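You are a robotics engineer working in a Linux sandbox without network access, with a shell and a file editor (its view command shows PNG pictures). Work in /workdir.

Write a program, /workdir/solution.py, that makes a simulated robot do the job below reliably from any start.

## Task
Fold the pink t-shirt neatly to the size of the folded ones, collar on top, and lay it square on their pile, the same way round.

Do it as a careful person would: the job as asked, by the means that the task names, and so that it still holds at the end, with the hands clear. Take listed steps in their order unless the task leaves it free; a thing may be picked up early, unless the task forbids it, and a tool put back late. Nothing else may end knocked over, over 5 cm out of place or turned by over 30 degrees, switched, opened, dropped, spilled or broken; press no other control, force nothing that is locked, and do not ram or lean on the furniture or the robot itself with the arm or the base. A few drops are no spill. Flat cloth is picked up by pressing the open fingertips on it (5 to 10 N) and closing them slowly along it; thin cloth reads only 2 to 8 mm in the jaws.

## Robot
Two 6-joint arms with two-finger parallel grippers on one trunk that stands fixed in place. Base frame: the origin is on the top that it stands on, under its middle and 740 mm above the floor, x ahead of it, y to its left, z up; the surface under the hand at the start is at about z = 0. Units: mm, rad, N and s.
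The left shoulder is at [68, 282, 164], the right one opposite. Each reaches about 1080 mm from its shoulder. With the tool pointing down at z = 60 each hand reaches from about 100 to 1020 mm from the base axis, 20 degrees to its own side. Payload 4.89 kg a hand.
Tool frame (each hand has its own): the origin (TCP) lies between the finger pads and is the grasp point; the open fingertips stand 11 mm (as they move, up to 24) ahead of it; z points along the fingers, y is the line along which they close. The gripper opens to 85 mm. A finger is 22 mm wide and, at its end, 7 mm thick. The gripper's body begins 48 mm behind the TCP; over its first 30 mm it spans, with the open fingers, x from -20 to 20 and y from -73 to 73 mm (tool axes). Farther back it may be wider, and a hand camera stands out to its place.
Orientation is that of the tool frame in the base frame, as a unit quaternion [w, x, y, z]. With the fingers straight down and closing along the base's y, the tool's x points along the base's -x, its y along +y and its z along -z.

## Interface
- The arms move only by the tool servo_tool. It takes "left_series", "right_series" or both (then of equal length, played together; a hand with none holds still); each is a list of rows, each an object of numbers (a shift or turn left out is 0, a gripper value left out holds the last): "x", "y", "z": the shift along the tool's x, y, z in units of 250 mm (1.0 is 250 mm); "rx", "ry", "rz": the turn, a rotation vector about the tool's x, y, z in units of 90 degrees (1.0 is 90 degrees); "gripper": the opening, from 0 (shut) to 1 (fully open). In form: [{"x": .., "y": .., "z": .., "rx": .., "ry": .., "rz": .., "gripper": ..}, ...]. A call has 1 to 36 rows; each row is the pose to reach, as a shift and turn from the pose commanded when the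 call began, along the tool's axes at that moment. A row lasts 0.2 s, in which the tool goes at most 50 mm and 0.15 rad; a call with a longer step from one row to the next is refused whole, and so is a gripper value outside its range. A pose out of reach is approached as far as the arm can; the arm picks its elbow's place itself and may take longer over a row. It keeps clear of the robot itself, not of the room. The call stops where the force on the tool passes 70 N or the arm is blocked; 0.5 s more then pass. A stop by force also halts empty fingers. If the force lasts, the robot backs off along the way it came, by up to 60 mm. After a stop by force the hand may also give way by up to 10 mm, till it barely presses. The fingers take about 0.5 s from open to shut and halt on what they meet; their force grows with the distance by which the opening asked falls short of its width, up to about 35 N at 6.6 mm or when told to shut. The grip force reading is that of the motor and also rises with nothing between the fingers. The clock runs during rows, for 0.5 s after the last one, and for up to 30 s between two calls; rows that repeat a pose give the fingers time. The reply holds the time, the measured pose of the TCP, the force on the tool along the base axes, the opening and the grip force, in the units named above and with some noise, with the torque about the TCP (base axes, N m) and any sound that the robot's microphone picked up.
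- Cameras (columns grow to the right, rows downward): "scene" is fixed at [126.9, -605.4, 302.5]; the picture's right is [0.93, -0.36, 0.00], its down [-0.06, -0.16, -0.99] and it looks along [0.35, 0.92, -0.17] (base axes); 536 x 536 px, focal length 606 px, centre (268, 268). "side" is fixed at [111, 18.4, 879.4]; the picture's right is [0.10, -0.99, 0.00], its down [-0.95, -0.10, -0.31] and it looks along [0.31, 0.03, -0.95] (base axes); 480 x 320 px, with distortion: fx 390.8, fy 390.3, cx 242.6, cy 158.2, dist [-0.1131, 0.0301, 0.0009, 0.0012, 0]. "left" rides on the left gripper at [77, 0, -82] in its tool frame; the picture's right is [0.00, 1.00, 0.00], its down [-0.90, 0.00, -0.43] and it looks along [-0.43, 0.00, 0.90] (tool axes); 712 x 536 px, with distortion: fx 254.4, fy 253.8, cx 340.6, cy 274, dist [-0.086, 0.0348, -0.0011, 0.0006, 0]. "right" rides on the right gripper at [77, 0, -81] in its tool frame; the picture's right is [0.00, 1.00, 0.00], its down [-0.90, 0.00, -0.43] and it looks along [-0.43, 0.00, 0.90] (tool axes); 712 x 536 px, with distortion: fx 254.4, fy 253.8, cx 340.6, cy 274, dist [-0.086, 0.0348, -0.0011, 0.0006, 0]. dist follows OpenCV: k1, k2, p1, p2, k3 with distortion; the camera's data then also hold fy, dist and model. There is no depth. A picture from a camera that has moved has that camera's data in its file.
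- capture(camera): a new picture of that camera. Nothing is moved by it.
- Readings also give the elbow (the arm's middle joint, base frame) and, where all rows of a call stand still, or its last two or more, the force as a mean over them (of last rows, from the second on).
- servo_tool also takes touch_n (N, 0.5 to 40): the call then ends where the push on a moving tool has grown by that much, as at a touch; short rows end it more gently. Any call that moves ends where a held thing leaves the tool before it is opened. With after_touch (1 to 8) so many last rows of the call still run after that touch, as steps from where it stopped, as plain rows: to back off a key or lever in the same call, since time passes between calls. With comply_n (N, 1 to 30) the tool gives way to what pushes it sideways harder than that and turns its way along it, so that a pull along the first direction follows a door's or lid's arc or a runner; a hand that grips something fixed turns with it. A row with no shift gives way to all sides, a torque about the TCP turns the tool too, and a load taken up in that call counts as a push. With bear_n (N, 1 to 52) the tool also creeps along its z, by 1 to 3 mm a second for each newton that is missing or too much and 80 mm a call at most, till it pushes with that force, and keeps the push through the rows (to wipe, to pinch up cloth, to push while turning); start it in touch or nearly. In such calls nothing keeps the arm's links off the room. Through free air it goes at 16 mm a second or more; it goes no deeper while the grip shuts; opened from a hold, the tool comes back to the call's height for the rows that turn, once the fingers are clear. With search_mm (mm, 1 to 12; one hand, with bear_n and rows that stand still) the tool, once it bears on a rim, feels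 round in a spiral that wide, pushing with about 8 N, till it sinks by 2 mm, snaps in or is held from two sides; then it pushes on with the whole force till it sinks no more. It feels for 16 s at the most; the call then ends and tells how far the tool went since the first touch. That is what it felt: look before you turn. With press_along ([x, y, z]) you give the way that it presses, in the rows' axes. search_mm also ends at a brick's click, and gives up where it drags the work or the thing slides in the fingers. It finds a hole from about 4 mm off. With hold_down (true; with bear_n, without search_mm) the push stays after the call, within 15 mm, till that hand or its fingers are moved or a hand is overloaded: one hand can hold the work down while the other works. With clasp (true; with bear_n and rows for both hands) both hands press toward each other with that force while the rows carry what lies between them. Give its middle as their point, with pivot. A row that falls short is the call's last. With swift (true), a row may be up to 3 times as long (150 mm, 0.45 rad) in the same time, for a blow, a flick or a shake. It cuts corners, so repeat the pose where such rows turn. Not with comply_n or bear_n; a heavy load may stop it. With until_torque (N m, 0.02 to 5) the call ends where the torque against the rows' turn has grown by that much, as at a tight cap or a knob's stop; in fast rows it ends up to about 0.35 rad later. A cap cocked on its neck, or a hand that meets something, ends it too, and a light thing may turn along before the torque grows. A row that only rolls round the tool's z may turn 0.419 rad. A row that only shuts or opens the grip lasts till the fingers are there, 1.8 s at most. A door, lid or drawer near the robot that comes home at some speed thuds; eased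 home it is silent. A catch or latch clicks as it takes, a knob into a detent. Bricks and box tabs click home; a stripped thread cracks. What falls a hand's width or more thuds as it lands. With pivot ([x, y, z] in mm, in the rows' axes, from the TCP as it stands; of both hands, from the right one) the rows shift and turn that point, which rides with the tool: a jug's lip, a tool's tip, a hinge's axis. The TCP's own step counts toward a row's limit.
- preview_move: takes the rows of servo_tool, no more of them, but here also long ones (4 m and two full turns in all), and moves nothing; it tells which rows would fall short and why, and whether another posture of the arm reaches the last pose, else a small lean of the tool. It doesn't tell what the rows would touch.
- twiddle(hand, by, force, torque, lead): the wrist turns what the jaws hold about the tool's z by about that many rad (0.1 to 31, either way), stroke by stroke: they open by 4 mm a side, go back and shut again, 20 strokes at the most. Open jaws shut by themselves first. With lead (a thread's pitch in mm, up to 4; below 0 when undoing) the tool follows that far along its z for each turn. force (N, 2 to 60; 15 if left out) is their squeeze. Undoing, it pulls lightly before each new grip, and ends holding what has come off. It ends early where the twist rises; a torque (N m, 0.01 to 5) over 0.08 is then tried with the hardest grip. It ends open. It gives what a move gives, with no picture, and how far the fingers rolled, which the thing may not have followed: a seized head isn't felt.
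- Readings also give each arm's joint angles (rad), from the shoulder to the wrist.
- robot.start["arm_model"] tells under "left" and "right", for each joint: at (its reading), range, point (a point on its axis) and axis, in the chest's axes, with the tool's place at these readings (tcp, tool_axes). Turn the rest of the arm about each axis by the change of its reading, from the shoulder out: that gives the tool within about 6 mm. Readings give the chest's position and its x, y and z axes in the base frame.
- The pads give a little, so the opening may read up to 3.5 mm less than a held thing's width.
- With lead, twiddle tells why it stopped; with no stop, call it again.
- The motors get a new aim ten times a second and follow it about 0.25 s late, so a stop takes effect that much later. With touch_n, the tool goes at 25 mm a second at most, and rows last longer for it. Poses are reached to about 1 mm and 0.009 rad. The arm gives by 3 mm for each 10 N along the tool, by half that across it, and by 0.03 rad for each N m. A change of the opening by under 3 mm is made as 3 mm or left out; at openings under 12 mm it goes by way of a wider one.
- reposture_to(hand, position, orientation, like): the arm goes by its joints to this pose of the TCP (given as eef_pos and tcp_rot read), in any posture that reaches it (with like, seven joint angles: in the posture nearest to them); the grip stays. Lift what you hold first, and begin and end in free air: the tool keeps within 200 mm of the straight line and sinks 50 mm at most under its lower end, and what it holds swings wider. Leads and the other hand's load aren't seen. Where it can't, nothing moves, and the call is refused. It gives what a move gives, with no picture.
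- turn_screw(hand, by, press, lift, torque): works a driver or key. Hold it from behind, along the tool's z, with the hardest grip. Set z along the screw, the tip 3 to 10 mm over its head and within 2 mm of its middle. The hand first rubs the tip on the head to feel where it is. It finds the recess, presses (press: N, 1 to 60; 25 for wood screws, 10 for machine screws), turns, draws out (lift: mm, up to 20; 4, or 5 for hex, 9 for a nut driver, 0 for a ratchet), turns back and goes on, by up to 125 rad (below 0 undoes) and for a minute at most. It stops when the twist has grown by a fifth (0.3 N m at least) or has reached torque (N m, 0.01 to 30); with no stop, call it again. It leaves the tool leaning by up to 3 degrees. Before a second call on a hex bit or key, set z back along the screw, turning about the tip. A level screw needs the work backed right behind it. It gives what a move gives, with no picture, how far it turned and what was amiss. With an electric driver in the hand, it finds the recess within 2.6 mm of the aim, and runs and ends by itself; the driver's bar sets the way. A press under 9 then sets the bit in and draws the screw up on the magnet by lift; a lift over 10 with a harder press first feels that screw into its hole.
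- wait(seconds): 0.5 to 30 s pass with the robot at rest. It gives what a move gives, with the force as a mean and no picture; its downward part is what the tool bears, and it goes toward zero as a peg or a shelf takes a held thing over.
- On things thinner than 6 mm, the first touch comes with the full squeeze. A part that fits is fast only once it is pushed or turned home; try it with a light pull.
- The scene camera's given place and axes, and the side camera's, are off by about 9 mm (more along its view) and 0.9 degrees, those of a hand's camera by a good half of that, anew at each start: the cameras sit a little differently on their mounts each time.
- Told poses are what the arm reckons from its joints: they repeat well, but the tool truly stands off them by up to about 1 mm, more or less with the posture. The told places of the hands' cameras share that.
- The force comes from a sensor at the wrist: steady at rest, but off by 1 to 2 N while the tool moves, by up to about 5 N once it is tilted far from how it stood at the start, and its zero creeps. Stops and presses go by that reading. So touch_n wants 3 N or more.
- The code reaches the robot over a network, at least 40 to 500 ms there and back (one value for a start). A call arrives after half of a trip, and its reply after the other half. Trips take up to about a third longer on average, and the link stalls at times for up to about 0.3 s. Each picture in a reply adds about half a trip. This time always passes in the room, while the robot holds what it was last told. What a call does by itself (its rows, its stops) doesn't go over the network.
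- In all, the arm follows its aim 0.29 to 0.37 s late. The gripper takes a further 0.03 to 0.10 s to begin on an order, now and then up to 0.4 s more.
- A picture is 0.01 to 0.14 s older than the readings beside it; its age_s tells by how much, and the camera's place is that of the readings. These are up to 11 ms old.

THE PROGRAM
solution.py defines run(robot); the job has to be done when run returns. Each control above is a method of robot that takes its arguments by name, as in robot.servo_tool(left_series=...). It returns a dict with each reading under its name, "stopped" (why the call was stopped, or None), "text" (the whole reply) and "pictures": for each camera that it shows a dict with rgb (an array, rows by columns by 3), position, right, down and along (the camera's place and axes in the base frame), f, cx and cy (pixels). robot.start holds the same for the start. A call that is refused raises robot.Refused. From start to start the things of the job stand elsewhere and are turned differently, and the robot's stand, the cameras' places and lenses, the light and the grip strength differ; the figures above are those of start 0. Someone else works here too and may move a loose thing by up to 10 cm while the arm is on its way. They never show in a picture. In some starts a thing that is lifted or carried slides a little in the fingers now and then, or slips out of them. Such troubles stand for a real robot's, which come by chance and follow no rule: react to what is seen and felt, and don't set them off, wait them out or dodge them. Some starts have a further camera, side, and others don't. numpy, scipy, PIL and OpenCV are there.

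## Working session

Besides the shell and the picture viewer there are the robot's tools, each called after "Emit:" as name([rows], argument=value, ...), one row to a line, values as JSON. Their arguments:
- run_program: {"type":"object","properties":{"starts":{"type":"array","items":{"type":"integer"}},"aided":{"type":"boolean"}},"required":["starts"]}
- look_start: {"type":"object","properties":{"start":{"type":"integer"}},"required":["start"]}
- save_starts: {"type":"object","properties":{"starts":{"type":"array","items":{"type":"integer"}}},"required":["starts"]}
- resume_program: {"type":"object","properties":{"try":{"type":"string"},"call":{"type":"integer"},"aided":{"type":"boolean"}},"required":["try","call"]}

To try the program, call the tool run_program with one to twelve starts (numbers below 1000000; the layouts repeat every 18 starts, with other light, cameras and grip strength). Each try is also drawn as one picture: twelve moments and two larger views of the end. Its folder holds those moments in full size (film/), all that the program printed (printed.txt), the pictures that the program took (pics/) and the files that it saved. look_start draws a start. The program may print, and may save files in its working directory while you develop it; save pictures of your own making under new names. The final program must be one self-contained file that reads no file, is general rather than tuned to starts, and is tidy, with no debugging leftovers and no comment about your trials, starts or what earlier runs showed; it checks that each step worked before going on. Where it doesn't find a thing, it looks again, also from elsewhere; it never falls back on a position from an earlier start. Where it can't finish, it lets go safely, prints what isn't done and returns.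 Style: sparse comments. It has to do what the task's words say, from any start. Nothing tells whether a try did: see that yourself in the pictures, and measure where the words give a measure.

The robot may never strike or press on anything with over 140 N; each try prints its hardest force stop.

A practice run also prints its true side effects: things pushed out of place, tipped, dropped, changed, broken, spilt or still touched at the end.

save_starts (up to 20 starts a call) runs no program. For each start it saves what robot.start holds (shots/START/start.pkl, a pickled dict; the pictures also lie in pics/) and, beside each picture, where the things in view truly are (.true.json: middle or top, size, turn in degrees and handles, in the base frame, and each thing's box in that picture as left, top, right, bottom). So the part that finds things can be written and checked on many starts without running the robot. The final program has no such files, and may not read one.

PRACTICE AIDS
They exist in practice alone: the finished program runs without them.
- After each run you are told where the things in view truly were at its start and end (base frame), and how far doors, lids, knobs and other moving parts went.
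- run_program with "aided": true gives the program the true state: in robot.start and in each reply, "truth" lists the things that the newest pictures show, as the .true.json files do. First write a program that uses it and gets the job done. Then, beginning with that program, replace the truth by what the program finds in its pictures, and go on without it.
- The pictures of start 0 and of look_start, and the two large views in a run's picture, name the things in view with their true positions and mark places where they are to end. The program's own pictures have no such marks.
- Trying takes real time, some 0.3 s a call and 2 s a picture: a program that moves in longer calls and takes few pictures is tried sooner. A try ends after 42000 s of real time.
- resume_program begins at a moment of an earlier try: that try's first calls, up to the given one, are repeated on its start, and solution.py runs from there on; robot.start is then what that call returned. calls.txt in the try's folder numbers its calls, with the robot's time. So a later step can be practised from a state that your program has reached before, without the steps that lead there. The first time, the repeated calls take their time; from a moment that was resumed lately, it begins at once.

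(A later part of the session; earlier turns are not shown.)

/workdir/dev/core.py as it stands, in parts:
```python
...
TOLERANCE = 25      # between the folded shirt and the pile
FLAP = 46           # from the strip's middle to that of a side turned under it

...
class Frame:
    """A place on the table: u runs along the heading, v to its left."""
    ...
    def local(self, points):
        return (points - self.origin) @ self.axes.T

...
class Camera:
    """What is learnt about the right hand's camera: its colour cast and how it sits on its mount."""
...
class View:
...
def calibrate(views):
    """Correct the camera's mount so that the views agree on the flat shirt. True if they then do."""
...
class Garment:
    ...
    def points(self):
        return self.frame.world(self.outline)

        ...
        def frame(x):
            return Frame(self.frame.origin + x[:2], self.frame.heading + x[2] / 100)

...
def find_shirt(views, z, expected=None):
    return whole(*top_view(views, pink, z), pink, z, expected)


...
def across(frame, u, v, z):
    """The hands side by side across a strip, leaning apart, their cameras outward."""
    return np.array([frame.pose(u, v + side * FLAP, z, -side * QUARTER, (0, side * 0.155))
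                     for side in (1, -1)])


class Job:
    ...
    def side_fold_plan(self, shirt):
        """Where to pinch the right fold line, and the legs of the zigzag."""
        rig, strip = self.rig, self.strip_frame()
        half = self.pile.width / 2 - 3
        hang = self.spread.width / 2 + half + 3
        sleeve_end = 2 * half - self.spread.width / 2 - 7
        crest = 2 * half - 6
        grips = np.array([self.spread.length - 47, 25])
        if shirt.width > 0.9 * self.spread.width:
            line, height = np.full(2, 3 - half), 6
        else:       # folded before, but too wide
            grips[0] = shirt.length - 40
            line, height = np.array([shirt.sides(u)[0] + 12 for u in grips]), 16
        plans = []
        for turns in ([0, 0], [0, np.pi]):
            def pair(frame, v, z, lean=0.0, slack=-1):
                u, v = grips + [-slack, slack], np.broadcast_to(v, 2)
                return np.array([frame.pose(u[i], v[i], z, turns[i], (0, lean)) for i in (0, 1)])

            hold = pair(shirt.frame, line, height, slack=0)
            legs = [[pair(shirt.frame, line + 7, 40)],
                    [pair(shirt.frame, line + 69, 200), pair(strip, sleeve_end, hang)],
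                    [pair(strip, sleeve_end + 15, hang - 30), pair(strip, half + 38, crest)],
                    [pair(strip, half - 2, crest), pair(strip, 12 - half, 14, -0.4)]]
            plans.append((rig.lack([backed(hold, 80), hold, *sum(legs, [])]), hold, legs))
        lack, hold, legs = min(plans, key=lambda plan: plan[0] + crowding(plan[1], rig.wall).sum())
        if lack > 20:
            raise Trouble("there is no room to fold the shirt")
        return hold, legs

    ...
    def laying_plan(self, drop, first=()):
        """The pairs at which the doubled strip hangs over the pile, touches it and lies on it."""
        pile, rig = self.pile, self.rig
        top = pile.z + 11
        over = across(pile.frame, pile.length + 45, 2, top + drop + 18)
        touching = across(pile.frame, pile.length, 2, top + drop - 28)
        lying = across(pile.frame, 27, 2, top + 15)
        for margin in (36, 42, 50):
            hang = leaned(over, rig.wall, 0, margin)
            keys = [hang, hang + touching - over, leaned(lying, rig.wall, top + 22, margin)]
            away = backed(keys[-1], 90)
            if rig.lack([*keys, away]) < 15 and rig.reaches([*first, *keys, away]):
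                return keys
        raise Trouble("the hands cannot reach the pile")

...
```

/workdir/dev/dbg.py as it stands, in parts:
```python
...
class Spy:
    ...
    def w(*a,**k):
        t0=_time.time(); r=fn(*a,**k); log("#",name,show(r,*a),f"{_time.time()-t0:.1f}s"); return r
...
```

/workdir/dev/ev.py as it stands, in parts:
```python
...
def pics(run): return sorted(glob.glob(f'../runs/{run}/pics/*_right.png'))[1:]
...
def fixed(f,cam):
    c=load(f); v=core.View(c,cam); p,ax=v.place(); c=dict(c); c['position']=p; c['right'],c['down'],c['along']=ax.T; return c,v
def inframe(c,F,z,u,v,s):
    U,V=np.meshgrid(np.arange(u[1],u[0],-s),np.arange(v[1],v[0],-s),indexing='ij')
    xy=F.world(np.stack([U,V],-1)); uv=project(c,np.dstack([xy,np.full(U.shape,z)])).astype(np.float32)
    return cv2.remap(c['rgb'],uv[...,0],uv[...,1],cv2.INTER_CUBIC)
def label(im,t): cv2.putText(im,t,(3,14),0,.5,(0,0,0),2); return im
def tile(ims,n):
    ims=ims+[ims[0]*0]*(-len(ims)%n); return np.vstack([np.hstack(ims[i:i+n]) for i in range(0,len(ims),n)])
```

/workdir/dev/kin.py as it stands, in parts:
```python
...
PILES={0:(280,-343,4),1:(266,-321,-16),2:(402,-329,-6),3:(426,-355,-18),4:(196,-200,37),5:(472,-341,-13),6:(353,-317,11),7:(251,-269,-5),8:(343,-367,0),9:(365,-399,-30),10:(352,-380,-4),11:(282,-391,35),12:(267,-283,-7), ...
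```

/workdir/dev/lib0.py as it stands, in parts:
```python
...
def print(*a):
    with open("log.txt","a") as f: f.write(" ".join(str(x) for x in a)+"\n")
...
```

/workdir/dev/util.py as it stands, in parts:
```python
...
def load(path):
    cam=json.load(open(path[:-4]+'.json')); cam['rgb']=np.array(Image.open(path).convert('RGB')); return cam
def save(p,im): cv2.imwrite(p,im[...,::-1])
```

View /workdir/view/a.png

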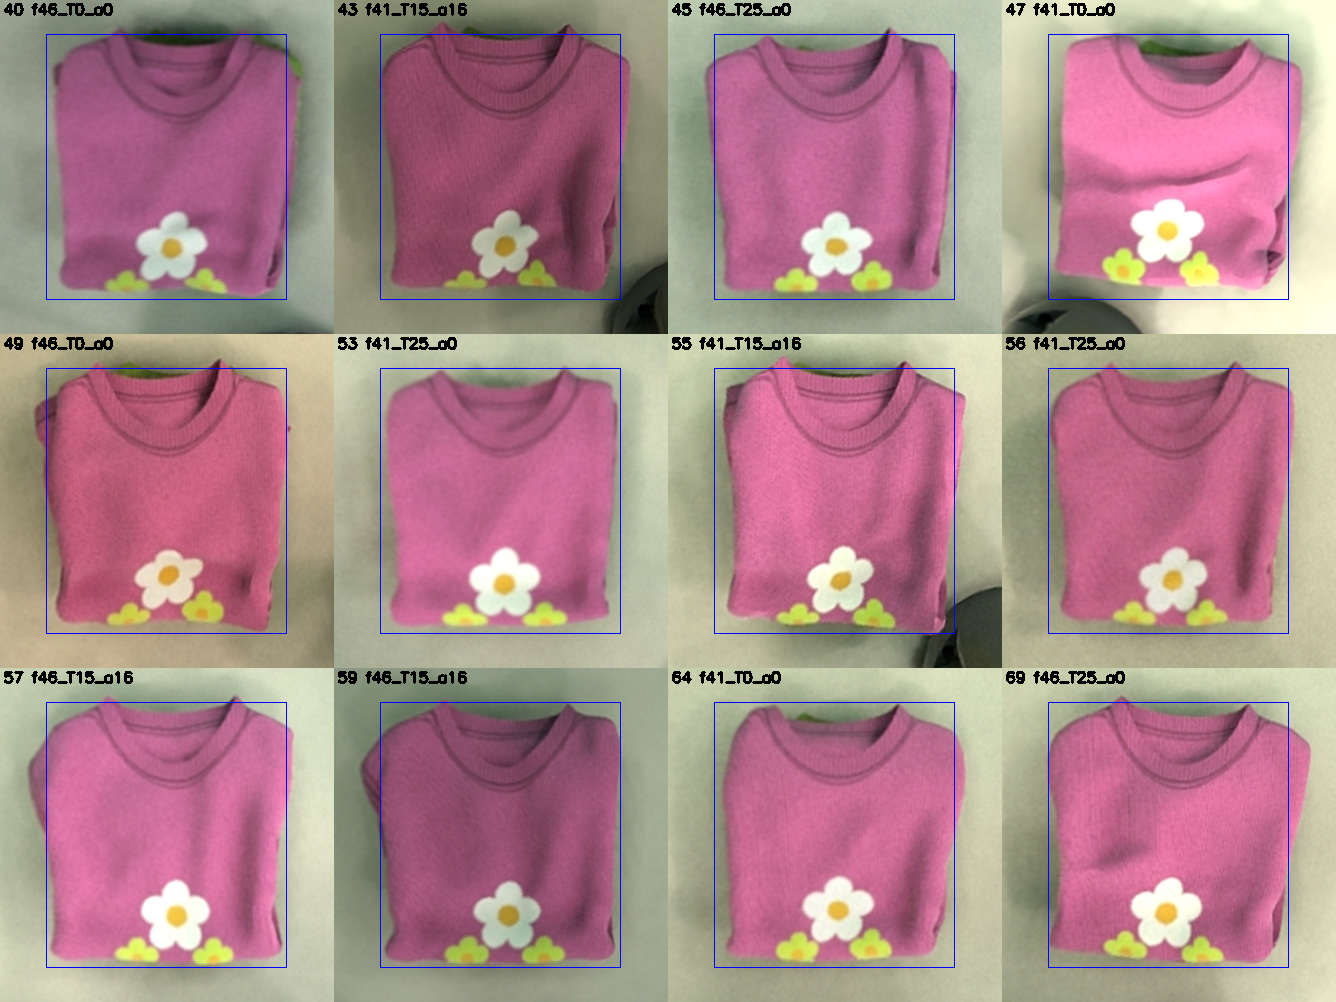

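View /workdir/view/b.png

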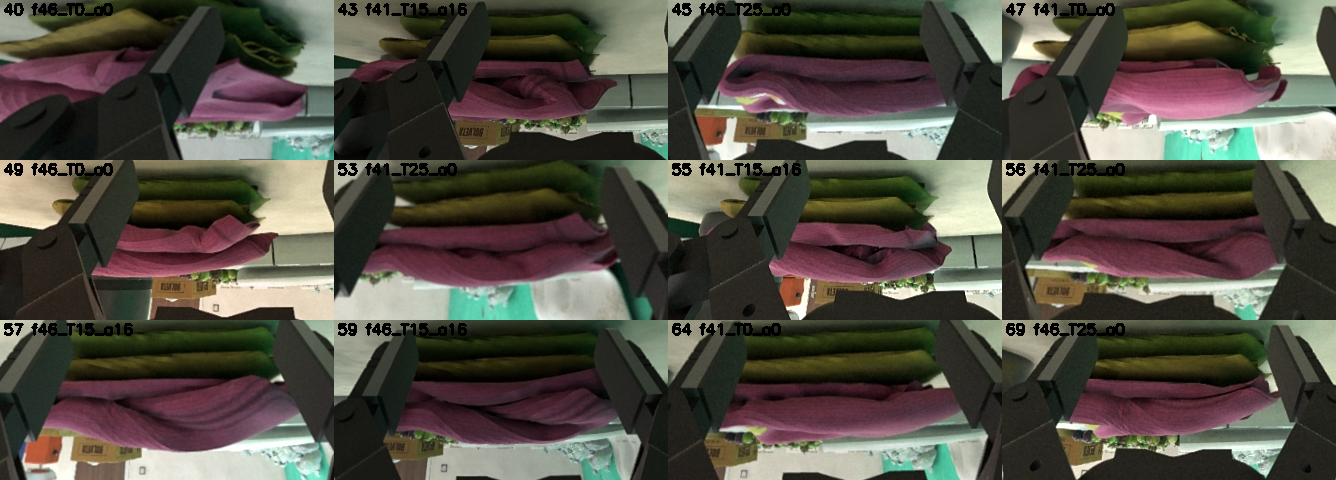

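```bash
cd /workdir/dev; sed -n 340,386p core.py; cat ev.py; ls ../runs | tail -14; ls ../runs/014_start40 ../runs/014_start40/film; cat ../runs/014_start40/printed.txt
```

```text
        self.clear = ~self.hidden
        self.clear[[0, 1, -2, -1]] = self.clear[:, [0, 1, -2, -1]] = False
        self.lens = np.array([[picture["f"], 0, picture["cx"]],
                              [0, picture.get("fy", picture["f"]), picture["cy"]], [0, 0, 1]])
        self.distortion = np.array(picture.get("dist", np.zeros(5)), float)

    def place(self):
        axes = np.array([self.picture[k] for k in ("right", "down", "along")], float).T
        mount = self.camera.mount
        turn = Rotation.from_rotvec(mount[3:] / 500).as_matrix()
        return self.picture["position"] + axes @ mount[:3], axes @ turn

    def to_table(self, pixels, z):
        position, axes = self.place()
        flat = cv2.undistortPoints(pixels.astype(float)[:, None], self.lens, self.distortion)[:, 0]
        rays = np.c_[flat, np.ones(len(flat))] @ axes.T
        return position[:2] + rays[:, :2] * (z - position[2]) / np.minimum(rays[:, 2:], -0.05)

    def sample(self, image, points, z):
        """The values that an image of this view has at points of a level plane."""
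        position, axes = self.place()
        rays = (points - position[:2]) @ axes[:2] + (z - position[2]) * axes[2]
        x, y = np.moveaxis(rays[..., :2] / np.maximum(rays[..., 2:], 1), -1, 0)
        k1, k2, p1, p2, k3 = self.distortion
        r = x * x + y * y
        scale = 1 + r * (k1 + r * (k2 + r * k3))
        column = self.lens[0, 0] * (x * scale + 2 * p1 * x * y + p2 * (r + 2 * x * x)) + self.lens[0, 2]
        row = self.lens[1, 1] * (y * scale + 2 * p2 * x * y + p1 * (r + 2 * y * y)) + self.lens[1, 2]
        return map_coordinates(image.astype(np.float32), [row, column], order=1)

    def patch(self, colour):
        """The pixels of a colour, with any print on it."""
        return binary_fill_holes(colour(self) | self.hidden) & self.clear

    def edge(self, colour):
        """The pixels round the largest thing of a colour, where nothing hides it."""
        _, border = biggest(self.patch(colour))
        doubtful = grown(~self.clear, 2) | grown(pink(self), 5) & (colour is not pink)
        return border[~doubtful[border[:, 1], border[:, 0]]]


def edge_misfit(views, colour):
    """A function of a height: how far each view's outline lies from the others', in pixels."""
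    edges, fields = [], []
    for view in views:
        patch, _ = biggest(view.patch(colour) | view.hidden & colour(view))
        outside, inside = (cv2.distanceTransform(m, cv2.DIST_L2, 5) for m in (1 - patch, patch))
from util import *
import core, glob, re, ast
def pics(run): return sorted(glob.glob(f'../runs/{run}/pics/*_right.png'))[1:]
def logtext(run): return open(f'../runs/{run}/log.txt').read()
def camera(run):
    cam=core.Camera(); cam.mount=np.array(ast.literal_eval(re.findall(r'calibrate (\(.*\)) ',logtext(run))[-1])[1]); core.View(load(pics(run)[0]),cam); return cam
def fixed(f,cam):
    c=load(f); v=core.View(c,cam); p,ax=v.place(); c=dict(c); c['position']=p; c['right'],c['down'],c['along']=ax.T; return c,v
def inframe(c,F,z,u,v,s):
    U,V=np.meshgrid(np.arange(u[1],u[0],-s),np.arange(v[1],v[0],-s),indexing='ij')
    xy=F.world(np.stack([U,V],-1)); uv=project(c,np.dstack([xy,np.full(U.shape,z)])).astype(np.float32)
    return cv2.remap(c['rgb'],uv[...,0],uv[...,1],cv2.INTER_CUBIC)
def label(im,t): cv2.putText(im,t,(3,14),0,.5,(0,0,0),2); return im
def tile(ims,n):
    ims=ims+[ims[0]*0]*(-len(ims)%n); return np.vstack([np.hstack(ims[i:i+n]) for i in range(0,len(ims),n)])
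013_start51
013_start52
014_start40
014_start43
014_start45
014_start47
014_start49
014_start53
014_start55
014_start56
014_start57
014_start59
014_start64
014_start69
../runs/014_start40:
calls.txt
film
film.png
log.txt
pics
printed.txt
solution.py

../runs/014_start40/film:
00_0s.png
01_16s.png
02_22s.png
03_36s.png
04_46s.png
05_60s.png
06_65s.png
07_77s.png
08_86s.png
09_98s.png
10_105s.png
11_115s.png
Done: edges within 10 mm and size within 12 mm of the pile's
```

```bash
cd /workdir/dev; cp core.py core_014.py; python - <<'E'
s=open('core.py').read()
def rep(a,b):
    global s
    assert s.count(a)==1,(s.count(a),a)
    s=s.replace(a,b)
rep("self.spread.width / 2 - 7","self.spread.width / 2 - 19")
rep("FLAP = 46 ","FLAP = 41 ")
rep("(0, side * 0.155)","(0, side * 0.187)")
rep("pile.length + 45, 2,","pile.length + 70, 2,")
rep("touching = across(pile.frame, pile.length, 2,","touching = across(pile.frame, pile.length + 25, 2,")
open('core.py','w').write(s)
E
cp core.py ../solution.py; python -c "import ast;ast.parse(open('../solution.py').read())"; cat util.py | head -60; ls ../runs/014_start40/pics; head -30 ../runs/014_start40/calls.txt | cut -c1-200
```

```text
import numpy as np, cv2, pickle, json
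from PIL import Image
def project(cam,P):
    P=np.asarray(P,float)-np.asarray(cam['position'])
    z=P@np.asarray(cam['along']); x=P@np.asarray(cam['right'])/z; y=P@np.asarray(cam['down'])/z
    if 'dist' in cam:
        k1,k2,p1,p2,k3=cam['dist']; r=x*x+y*y; g=1+k1*r+k2*r*r+k3*r**3
        x,y=x*g+2*p1*x*y+p2*(r+2*x*x), y*g+p1*(r+2*y*y)+2*p2*x*y
    u=cam['f']*x+cam['cx']; v=cam.get('fy',cam['f'])*y+cam['cy']
    u=np.where(z>1,u,-1e4)
    return np.stack([u,v],-1)
def ortho(cam,z=0,x=(-100,850),y=(-750,750),s=1.5):
    xs=np.arange(x[1],x[0],-s); ys=np.arange(y[1],y[0],-s)
    X,Y=np.meshgrid(xs,ys,indexing='ij')
    uv=project(cam,np.stack([X,Y,np.full_like(X,z)],-1)).astype(np.float32)
    return cv2.remap(cam['rgb'],uv[...,0],uv[...,1],cv2.INTER_LINEAR)
def grid(im,x=(-100,850),y=(-750,750),s=1.5,step=100):
    im=im.copy()
    for a in range(int(np.ceil(x[0]/step))*step,x[1],step):
        r=int((x[1]-a)/s); cv2.line(im,(0,r),(im.shape[1],r),(255,255,255),1); cv2.putText(im,str(a),(2,r-2),0,.4,(255,255,0),1)
    for a in range(int(np.ceil(y[0]/step))*step,y[1],step):
        c=int((y[1]-a)/s); cv2.line(im,(c,0),(c,im.shape[0]),(255,255,255),1); cv2.putText(im,str(a),(c+2,12),0,.4,(255,255,0),1)
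    return im
def load(path):
    cam=json.load(open(path[:-4]+'.json')); cam['rgb']=np.array(Image.open(path).convert('RGB')); return cam
def save(p,im): cv2.imwrite(p,im[...,::-1])
000_left.json
000_left.png
000_right.json
000_right.png
000_scene.json
000_scene.png
000_side.json
000_side.png
004_right.json
004_right.png
007_right.json
007_right.png
011_right.json
011_right.png
014_right.json
014_right.png
018_right.json
018_right.png
022_right.json
022_right.png
025_right.json
025_right.png
041_right.json
041_right.png
049_right.json
049_right.png
060_right.json
060_right.png
067_right.json
067_right.png
073_right.json
073_right.png
1 0.1 s preview_move
2 7.3 s servo_tool
3 7.5 s capture
4 7.8 s preview_move
5 11.4 s servo_tool
6 11.5 s capture
7 11.7 s preview_move
8 16.4 s servo_tool
9 16.5 s capture
10 16.7 s preview_move
11 20.1 s servo_tool
12 20.3 s capture
13 22.4 s preview_move
14 24.8 s servo_tool
15 24.9 s capture
16 25.1 s preview_move
17 29.7 s servo_tool
18 29.8 s capture
19 30.3 s preview_move
20 34.5 s servo_tool
21 34.7 s capture
22 36.3 s servo_tool
23 37.9 s servo_tool
24 39.9 s servo_tool
25 46.1 s servo_tool
26 47.6 s servo_tool
27 51.0 s servo_tool
28 54.3 s servo_tool
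29 57.5 s servo_tool
30 60.3 s servo_tool
```

Emit:
run_program(starts=[108,109,110,111,112,113,114,115,116,117,118,119])

```text
start 108: the program ran to its end; ended at 99 s after 52 calls; force stops 0; side effects: none; picture: runs/015_start108/film.png
truly, at the start (base frame, mm): pink t-shirt middle [378.0, 42.0, 2.0], its own corners (two of the hem, then the upper outer ends) [[150.0, 155.0, 2.0], [201.0, -141.0, 2.0], [516.0, -168.0, 3.0], [438.0, 286.0, 3.0]], the middle of its top edge [555.0, 72.0, 2.0], 100% lying open; folded t-shirt middle [280.0, -343.0, 30.0], turned -86.0 degrees; folded t-shirt middle [287.0, -348.0, 10.0], turned -88.0 degrees
truly, at the end (base frame, mm): pink t-shirt middle [277.0, -344.0, 53.0], its own corners (two of the hem, then the upper outer ends) [[367.0, -277.0, 48.0], [383.0, -392.0, 51.0], [305.0, -294.0, 57.0], [308.0, -362.0, 47.0]], the middle of its top edge [375.0, -341.0, 45.0], 28% lying open; folded t-shirt middle [280.0, -343.0, 30.0], turned -86.0 degrees; folded t-shirt middle [287.0, -348.0, 10.0], turned -88.0 degrees
Done: edges within 11 mm and size within 7 mm of the pile's

start 109: the program ran to its end; ended at 103 s after 52 calls; force stops 0; side effects: none; picture: runs/015_start109/film.png
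truly, at the start (base frame, mm): pink t-shirt middle [388.0, 73.0, 2.0], its own corners (two of the hem, then the upper outer ends) [[144.0, 142.0, 2.0], [249.0, -140.0, 3.0], [563.0, -108.0, 3.0], [403.0, 323.0, 3.0]], the middle of its top edge [557.0, 135.0, 2.0], 100% lying open; folded t-shirt middle [266.0, -321.0, 30.0], turned -106.0 degrees
truly, at the end (base frame, mm): pink t-shirt middle [261.0, -323.0, 55.0], its own corners (two of the hem, then the upper outer ends) [[372.0, -311.0, 47.0], [332.0, -394.0, 48.0], [302.0, -303.0, 60.0], [282.0, -355.0, 56.0]], the middle of its top edge [350.0, -355.0, 47.0], 28% lying open; folded t-shirt middle [266.0, -321.0, 30.0], turned -106.0 degrees; folded t-shirt middle [267.0, -330.0, 10.0], turned -108.0 degrees
Done: edges within 9 mm and size within 11 mm of the pile's

start 110: the program ran to its end; ended at 114 s after 52 calls; force stops 0; side effects: none; picture: runs/015_start110/film.png
truly, at the start (base frame, mm): pink t-shirt middle [366.0, 58.0, 2.0], its own corners (two of the hem, then the upper outer ends) [[140.0, 176.0, 2.0], [186.0, -122.0, 2.0], [500.0, -154.0, 3.0], [431.0, 300.0, 3.0]], the middle of its top edge [544.0, 85.0, 2.0], 100% lying open; folded t-shirt middle [402.0, -329.0, 30.0], turned -96.0 degrees; folded t-shirt middle [406.0, -337.0, 10.0], turned -99.0 degrees
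truly, at the end (base frame, mm): pink t-shirt middle [397.0, -328.0, 53.0], its own corners (two of the hem, then the upper outer ends) [[495.0, -302.0, 48.0], [480.0, -385.0, 58.0], [443.0, -298.0, 54.0], [436.0, -352.0, 49.0]], the middle of its top edge [496.0, -339.0, 47.0], 29% lying open; folded t-shirt middle [402.0, -329.0, 30.0], turned -96.0 degrees; folded t-shirt middle [406.0, -337.0, 10.0], turned -99.0 degrees
Done: edges within 10 mm and size within 7 mm of the pile's

start 111: the program ran to its end; ended at 108 s after 52 calls; force stops 0; side effects: none; picture: runs/015_start111/film.png
truly, at the start (base frame, mm): pink t-shirt middle [465.0, 20.0, 2.0], its own corners (two of the hem, then the upper outer ends) [[225.0, 103.0, 2.0], [315.0, -184.0, 2.0], [630.0, -169.0, 3.0], [493.0, 270.0, 3.0]], the middle of its top edge [638.0, 74.0, 2.0], 100% lying open; folded t-shirt middle [426.0, -355.0, 30.0], turned -108.0 degrees; folded t-shirt middle [426.0, -364.0, 10.0], turned -110.0 degrees
truly, at the end (base frame, mm): pink t-shirt middle [421.0, -353.0, 55.0], its own corners (two of the hem, then the upper outer ends) [[529.0, -326.0, 47.0], [494.0, -414.0, 51.0], [465.0, -334.0, 61.0], [436.0, -384.0, 60.0]], the middle of its top edge [513.0, -384.0, 53.0], 28% lying open; folded t-shirt middle [426.0, -355.0, 30.0], turned -108.0 degrees; folded t-shirt middle [426.0, -364.0, 10.0], turned -110.0 degrees
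Done: edges within 5 mm and size within 1 mm of the pile's

start 112: the program ran to its end; ended at 115 s after 52 calls; force stops 0; side effects: none; picture: runs/015_start112/film.png
truly, at the start (base frame, mm): pink t-shirt middle [426.0, 107.0, 2.0], its own corners (two of the hem, then the upper outer ends) [[197.0, 218.0, 2.0], [251.0, -78.0, 2.0], [566.0, -101.0, 3.0], [483.0, 351.0, 3.0]], the middle of its top edge [603.0, 139.0, 2.0], 100% lying open; folded t-shirt middle [196.0, -200.0, 30.0], turned -53.0 degrees; folded t-shirt middle [203.0, -206.0, 10.0], turned -56.0 degrees
truly, at the end (base frame, mm): pink t-shirt middle [196.0, -206.0, 54.0], its own corners (two of the hem, then the upper outer ends) [[244.0, -116.0, 48.0], [293.0, -182.0, 47.0], [201.0, -148.0, 57.0], [234.0, -176.0, 46.0]], the middle of its top edge [278.0, -150.0, 43.0], 28% lying open; folded t-shirt middle [196.0, -200.0, 30.0], turned -53.0 degrees; folded t-shirt middle [203.0, -206.0, 10.0], turned -56.0 degrees
Done: edges within 12 mm and size within 9 mm of the pile's

start 113: the program ran to its end; ended at 115 s after 52 calls; force stops 0; side effects: none; picture: runs/015_start113/film.png
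truly, at the start (base frame, mm): pink t-shirt middle [423.0, 42.0, 2.0], its own corners (two of the hem, then the upper outer ends) [[218.0, 192.0, 2.0], [218.0, -109.0, 2.0], [524.0, -188.0, 3.0], [523.0, 272.0, 3.0]], the middle of its top edge [603.0, 42.0, 2.0], 100% lying open; folded t-shirt middle [472.0, -341.0, 30.0], turned -103.0 degrees; folded t-shirt middle [474.0, -349.0, 10.0], turned -105.0 degrees
truly, at the end (base frame, mm): pink t-shirt middle [465.0, -341.0, 54.0], its own corners (two of the hem, then the upper outer ends) [[558.0, -338.0, 46.0], [542.0, -409.0, 52.0], [514.0, -317.0, 62.0], [510.0, -361.0, 52.0]], the middle of its top edge [559.0, -366.0, 45.0], 30% lying open; folded t-shirt middle [472.0, -341.0, 30.0], turned -103.0 degrees; folded t-shirt middle [474.0, -349.0, 10.0], turned -105.0 degrees
Done: edges within 6 mm and size within 11 mm of the pile's

start 114: the program ran to its end; ended at 111 s after 52 calls; force stops 0; side effects: none; picture: runs/015_start114/film.png
truly, at the start (base frame, mm): pink t-shirt middle [387.0, 77.0, 2.0], its own corners (two of the hem, then the upper outer ends) [[167.0, 206.0, 2.0], [199.0, -94.0, 2.0], [511.0, -141.0, 3.0], [463.0, 317.0, 3.0]], the middle of its top edge [566.0, 96.0, 2.0], 100% lying open; folded t-shirt middle [353.0, -317.0, 30.0], turned -79.0 degrees; folded t-shirt middle [360.0, -319.0, 10.0], turned -82.0 degrees
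truly, at the end (base frame, mm): pink t-shirt middle [350.0, -318.0, 54.0], its own corners (two of the hem, then the upper outer ends) [[437.0, -258.0, 49.0], [448.0, -356.0, 53.0], [376.0, -271.0, 60.0], [395.0, -337.0, 50.0]], the middle of its top edge [446.0, -300.0, 51.0], 28% lying open; folded t-shirt middle [353.0, -317.0, 30.0], turned -79.0 degrees; folded t-shirt middle [360.0, -319.0, 10.0], turned -82.0 degrees
Done: edges within 9 mm and size within 11 mm of the pile's

start 115: the program ran to its end; ended at 113 s after 52 calls; force stops 0; side effects: none; picture: runs/015_start115/film.png
truly, at the start (base frame, mm): pink t-shirt middle [421.0, 142.0, 2.0], its own corners (two of the hem, then the upper outer ends) [[257.0, 337.0, 2.0], [186.0, 44.0, 3.0], [464.0, -106.0, 3.0], [573.0, 342.0, 3.0]], the middle of its top edge [596.0, 99.0, 2.0], 100% lying open; folded t-shirt middle [251.0, -269.0, 30.0], turned -95.0 degrees; folded t-shirt middle [255.0, -277.0, 10.0], turned -97.0 degrees
truly, at the end (base frame, mm): pink t-shirt middle [245.0, -270.0, 52.0], its own corners (two of the hem, then the upper outer ends) [[343.0, -236.0, 47.0], [325.0, -319.0, 50.0], [294.0, -256.0, 53.0], [297.0, -272.0, 48.0]], the middle of its top edge [341.0, -284.0, 44.0], 30% lying open; folded t-shirt middle [250.0, -269.0, 30.0], turned -95.0 degrees; folded t-shirt middle [255.0, -277.0, 10.0], turned -97.0 degrees
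Done: edges within 11 mm and size within 18 mm of the pile's

start 116: the program ran to its end; ended at 116 s after 52 calls; force stops 0; side effects: none; picture: runs/015_start116/film.png
truly, at the start (base frame, mm): pink t-shirt middle [421.0, 97.0, 2.0], its own corners (two of the hem, then the upper outer ends) [[264.0, 296.0, 2.0], [184.0, 6.0, 2.0], [458.0, -152.0, 3.0], [580.0, 292.0, 3.0]], the middle of its top edge [595.0, 49.0, 2.0], 100% lying open; folded t-shirt middle [343.0, -367.0, 30.0], turned -90.0 degrees; folded t-shirt middle [349.0, -374.0, 10.0], turned -93.0 degrees
truly, at the end (base frame, mm): pink t-shirt middle [338.0, -369.0, 54.0], its own corners (two of the hem, then the upper outer ends) [[436.0, -317.0, 46.0], [426.0, -419.0, 52.0], [382.0, -346.0, 59.0], [368.0, -381.0, 52.0]], the middle of its top edge [433.0, -370.0, 43.0], 28% lying open; folded t-shirt middle [343.0, -367.0, 30.0], turned -90.0 degrees; folded t-shirt middle [349.0, -374.0, 10.0], turned -93.0 degrees
Done: edges within 6 mm and size within 6 mm of the pile's

start 117: the program ran to its end; ended at 117 s after 52 calls; force stops 0; side effects: none; picture: runs/015_start117/film.png
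truly, at the start (base frame, mm): pink t-shirt middle [278.0, 34.0, 2.0], its own corners (two of the hem, then the upper outer ends) [[52.0, 150.0, 2.0], [99.0, -147.0, 2.0], [414.0, -178.0, 3.0], [341.0, 277.0, 3.0]], the middle of its top edge [456.0, 62.0, 2.0], 100% lying open; folded t-shirt middle [365.0, -399.0, 30.0], turned -120.0 degrees; folded t-shirt middle [361.0, -405.0, 10.0], turned -123.0 degrees
truly, at the end (base frame, mm): pink t-shirt middle [361.0, -397.0, 53.0], its own corners (two of the hem, then the upper outer ends) [[474.0, -402.0, 46.0], [414.0, -487.0, 55.0], [418.0, -383.0, 57.0], [381.0, -437.0, 48.0]], the middle of its top edge [447.0, -445.0, 48.0], 29% lying open; folded t-shirt middle [365.0, -399.0, 30.0], turned -120.0 degrees
Done: edges within 10 mm and size within 11 mm of the pile's

start 118: the program ran to its end; ended at 102 s after 52 calls; force stops 0; side effects: none; picture: runs/015_start118/film.png
truly, at the start (base frame, mm): pink t-shirt middle [375.0, 35.0, 2.0], its own corners (two of the hem, then the upper outer ends) [[136.0, 122.0, 2.0], [222.0, -167.0, 2.0], [537.0, -157.0, 3.0], [407.0, 285.0, 3.0]], the middle of its top edge [548.0, 86.0, 2.0], 100% lying open; folded t-shirt middle [352.0, -380.0, 30.0], turned -94.0 degrees; folded t-shirt middle [357.0, -387.0, 10.0], turned -97.0 degrees
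truly, at the end (base frame, mm): pink t-shirt middle [349.0, -383.0, 53.0], its own corners (two of the hem, then the upper outer ends) [[451.0, -355.0, 49.0], [432.0, -435.0, 49.0], [386.0, -344.0, 54.0], [393.0, -412.0, 60.0]], the middle of its top edge [445.0, -394.0, 52.0], 28% lying open; folded t-shirt middle [352.0, -380.0, 30.0], turned -94.0 degrees; folded t-shirt middle [357.0, -387.0, 10.0], turned -97.0 degrees
Done: edges within 10 mm and size within 7 mm of the pile's

start 119: the program ran to its end; ended at 108 s after 52 calls; force stops 0; side effects: none; picture: runs/015_start119/film.png
truly, at the start (base frame, mm): pink t-shirt middle [449.0, 14.0, 2.0], its own corners (two of the hem, then the upper outer ends) [[251.0, 174.0, 2.0], [237.0, -127.0, 2.0], [539.0, -221.0, 3.0], [560.0, 239.0, 3.0]], the middle of its top edge [629.0, 6.0, 2.0], 100% lying open; folded t-shirt middle [282.0, -391.0, 30.0], turned -55.0 degrees; folded t-shirt middle [289.0, -396.0, 10.0], turned -58.0 degrees
truly, at the end (base frame, mm): pink t-shirt middle [277.0, -399.0, 53.0], its own corners (two of the hem, then the upper outer ends) [[337.0, -319.0, 46.0], [346.0, -385.0, 57.0], [299.0, -348.0, 54.0], [317.0, -410.0, 53.0]], the middle of its top edge [365.0, -349.0, 42.0], 28% lying open; folded t-shirt middle [282.0, -391.0, 30.0], turned -55.0 degrees; folded t-shirt middle [289.0, -396.0, 10.0], turned -58.0 degrees
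Done: edges within 11 mm and size within 14 mm of the pile's
```

```bash
cd /workdir/dev; cat > res2.py <<'E'
import sys
from ev import *
from kin import PILES
n=sys.argv[1]; runs=[r.split('/')[-1] for r in sorted(glob.glob(f'../runs/{n}_start*'),key=lambda r:int(r.split('start')[-1]))]
ims=[]
for run in runs:
    s=int(run.split('start')[-1]); x,y,a=PILES[s%18]; F=core.Frame([x,y],np.radians(a))
    ps=pics(run); cam=core.Camera(); ok=core.calibrate([core.View(load(p),cam) for p in ps[:4]])
    c,v=fixed(ps[-1],cam); sc=.75
    g=core.find_shirt([v],62,F.heading)
    if g:
        q=F.local(g.points()); w=lambda u:(lambda t:(round(t.min()),round(t.max())))(q[abs(q[:,0]-u)<8,1])
        us=np.arange(q[:,0].min()+15,q[:,0].max()-35,5); e=np.array([w(u) for u in us]); out=(round(np.median(e[:,0])-q[:,1].min()),round(q[:,1].max()-np.median(e[:,1])))
        print(s,ok,len(ps),'u',round(q[:,0].min()),round(q[:,0].max()),'v',round(q[:,1].min()),round(q[:,1].max()),'L',round(np.ptp(q[:,0])),'W',round(np.ptp(q[:,1])),'out',out,'fill',round(g.area/np.ptp(q[:,0])/np.ptp(q[:,1]),2),'turn',round(np.degrees(g.frame.heading-F.heading),1))
    im=inframe(c,F,64,(-125,125),(-125,125),sc)
    cv2.rectangle(im,(int(35/sc),int(25.5/sc)),(int(215/sc),int(224.5/sc)),(0,0,255),1)
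    ims.append(label(im,f'{s}'))
save('../view/a.png',tile(ims,4))
E
python res2.py 015
```

```text
108 True 11 u -89 107 v -90 87 L 196 W 177 out (6, 4) fill 0.8 turn -0.8
109 True 11 u -97 107 v -96 86 L 204 W 182 out (5, 6) fill 0.76 turn -2.6
110 True 11 u -93 104 v -90 90 L 197 W 180 out (6, 4) fill 0.8 turn 0.1
111 True 11 u -91 98 v -89 87 L 190 W 176 out (3, 4) fill 0.81 turn 0.4
112 True 11 u -92 112 v -98 79 L 204 W 177 out (8, 2) fill 0.79 turn -1.6
113 True 11 u -97 97 v -95 90 L 194 W 186 out (5, 1) fill 0.79 turn -0.2
114 True 11 u -90 104 v -92 93 L 194 W 185 out (5, 6) fill 0.78 turn 0.4
115 True 11 u -98 105 v -97 95 L 203 W 193 out (6, 3) fill 0.77 turn -0.8
116 True 11 u -98 98 v -94 79 L 195 W 172 out (8, 0) fill 0.8 turn -2.6
117 True 11 u -92 105 v -91 92 L 197 W 183 out (5, 7) fill 0.78 turn 0.7
118 True 11 u -92 104 v -95 86 L 196 W 180 out (4, 6) fill 0.78 turn -1.4
119 True 11 u -95 106 v -100 86 L 201 W 186 out (5, 8) fill 0.74 turn -6.2
```

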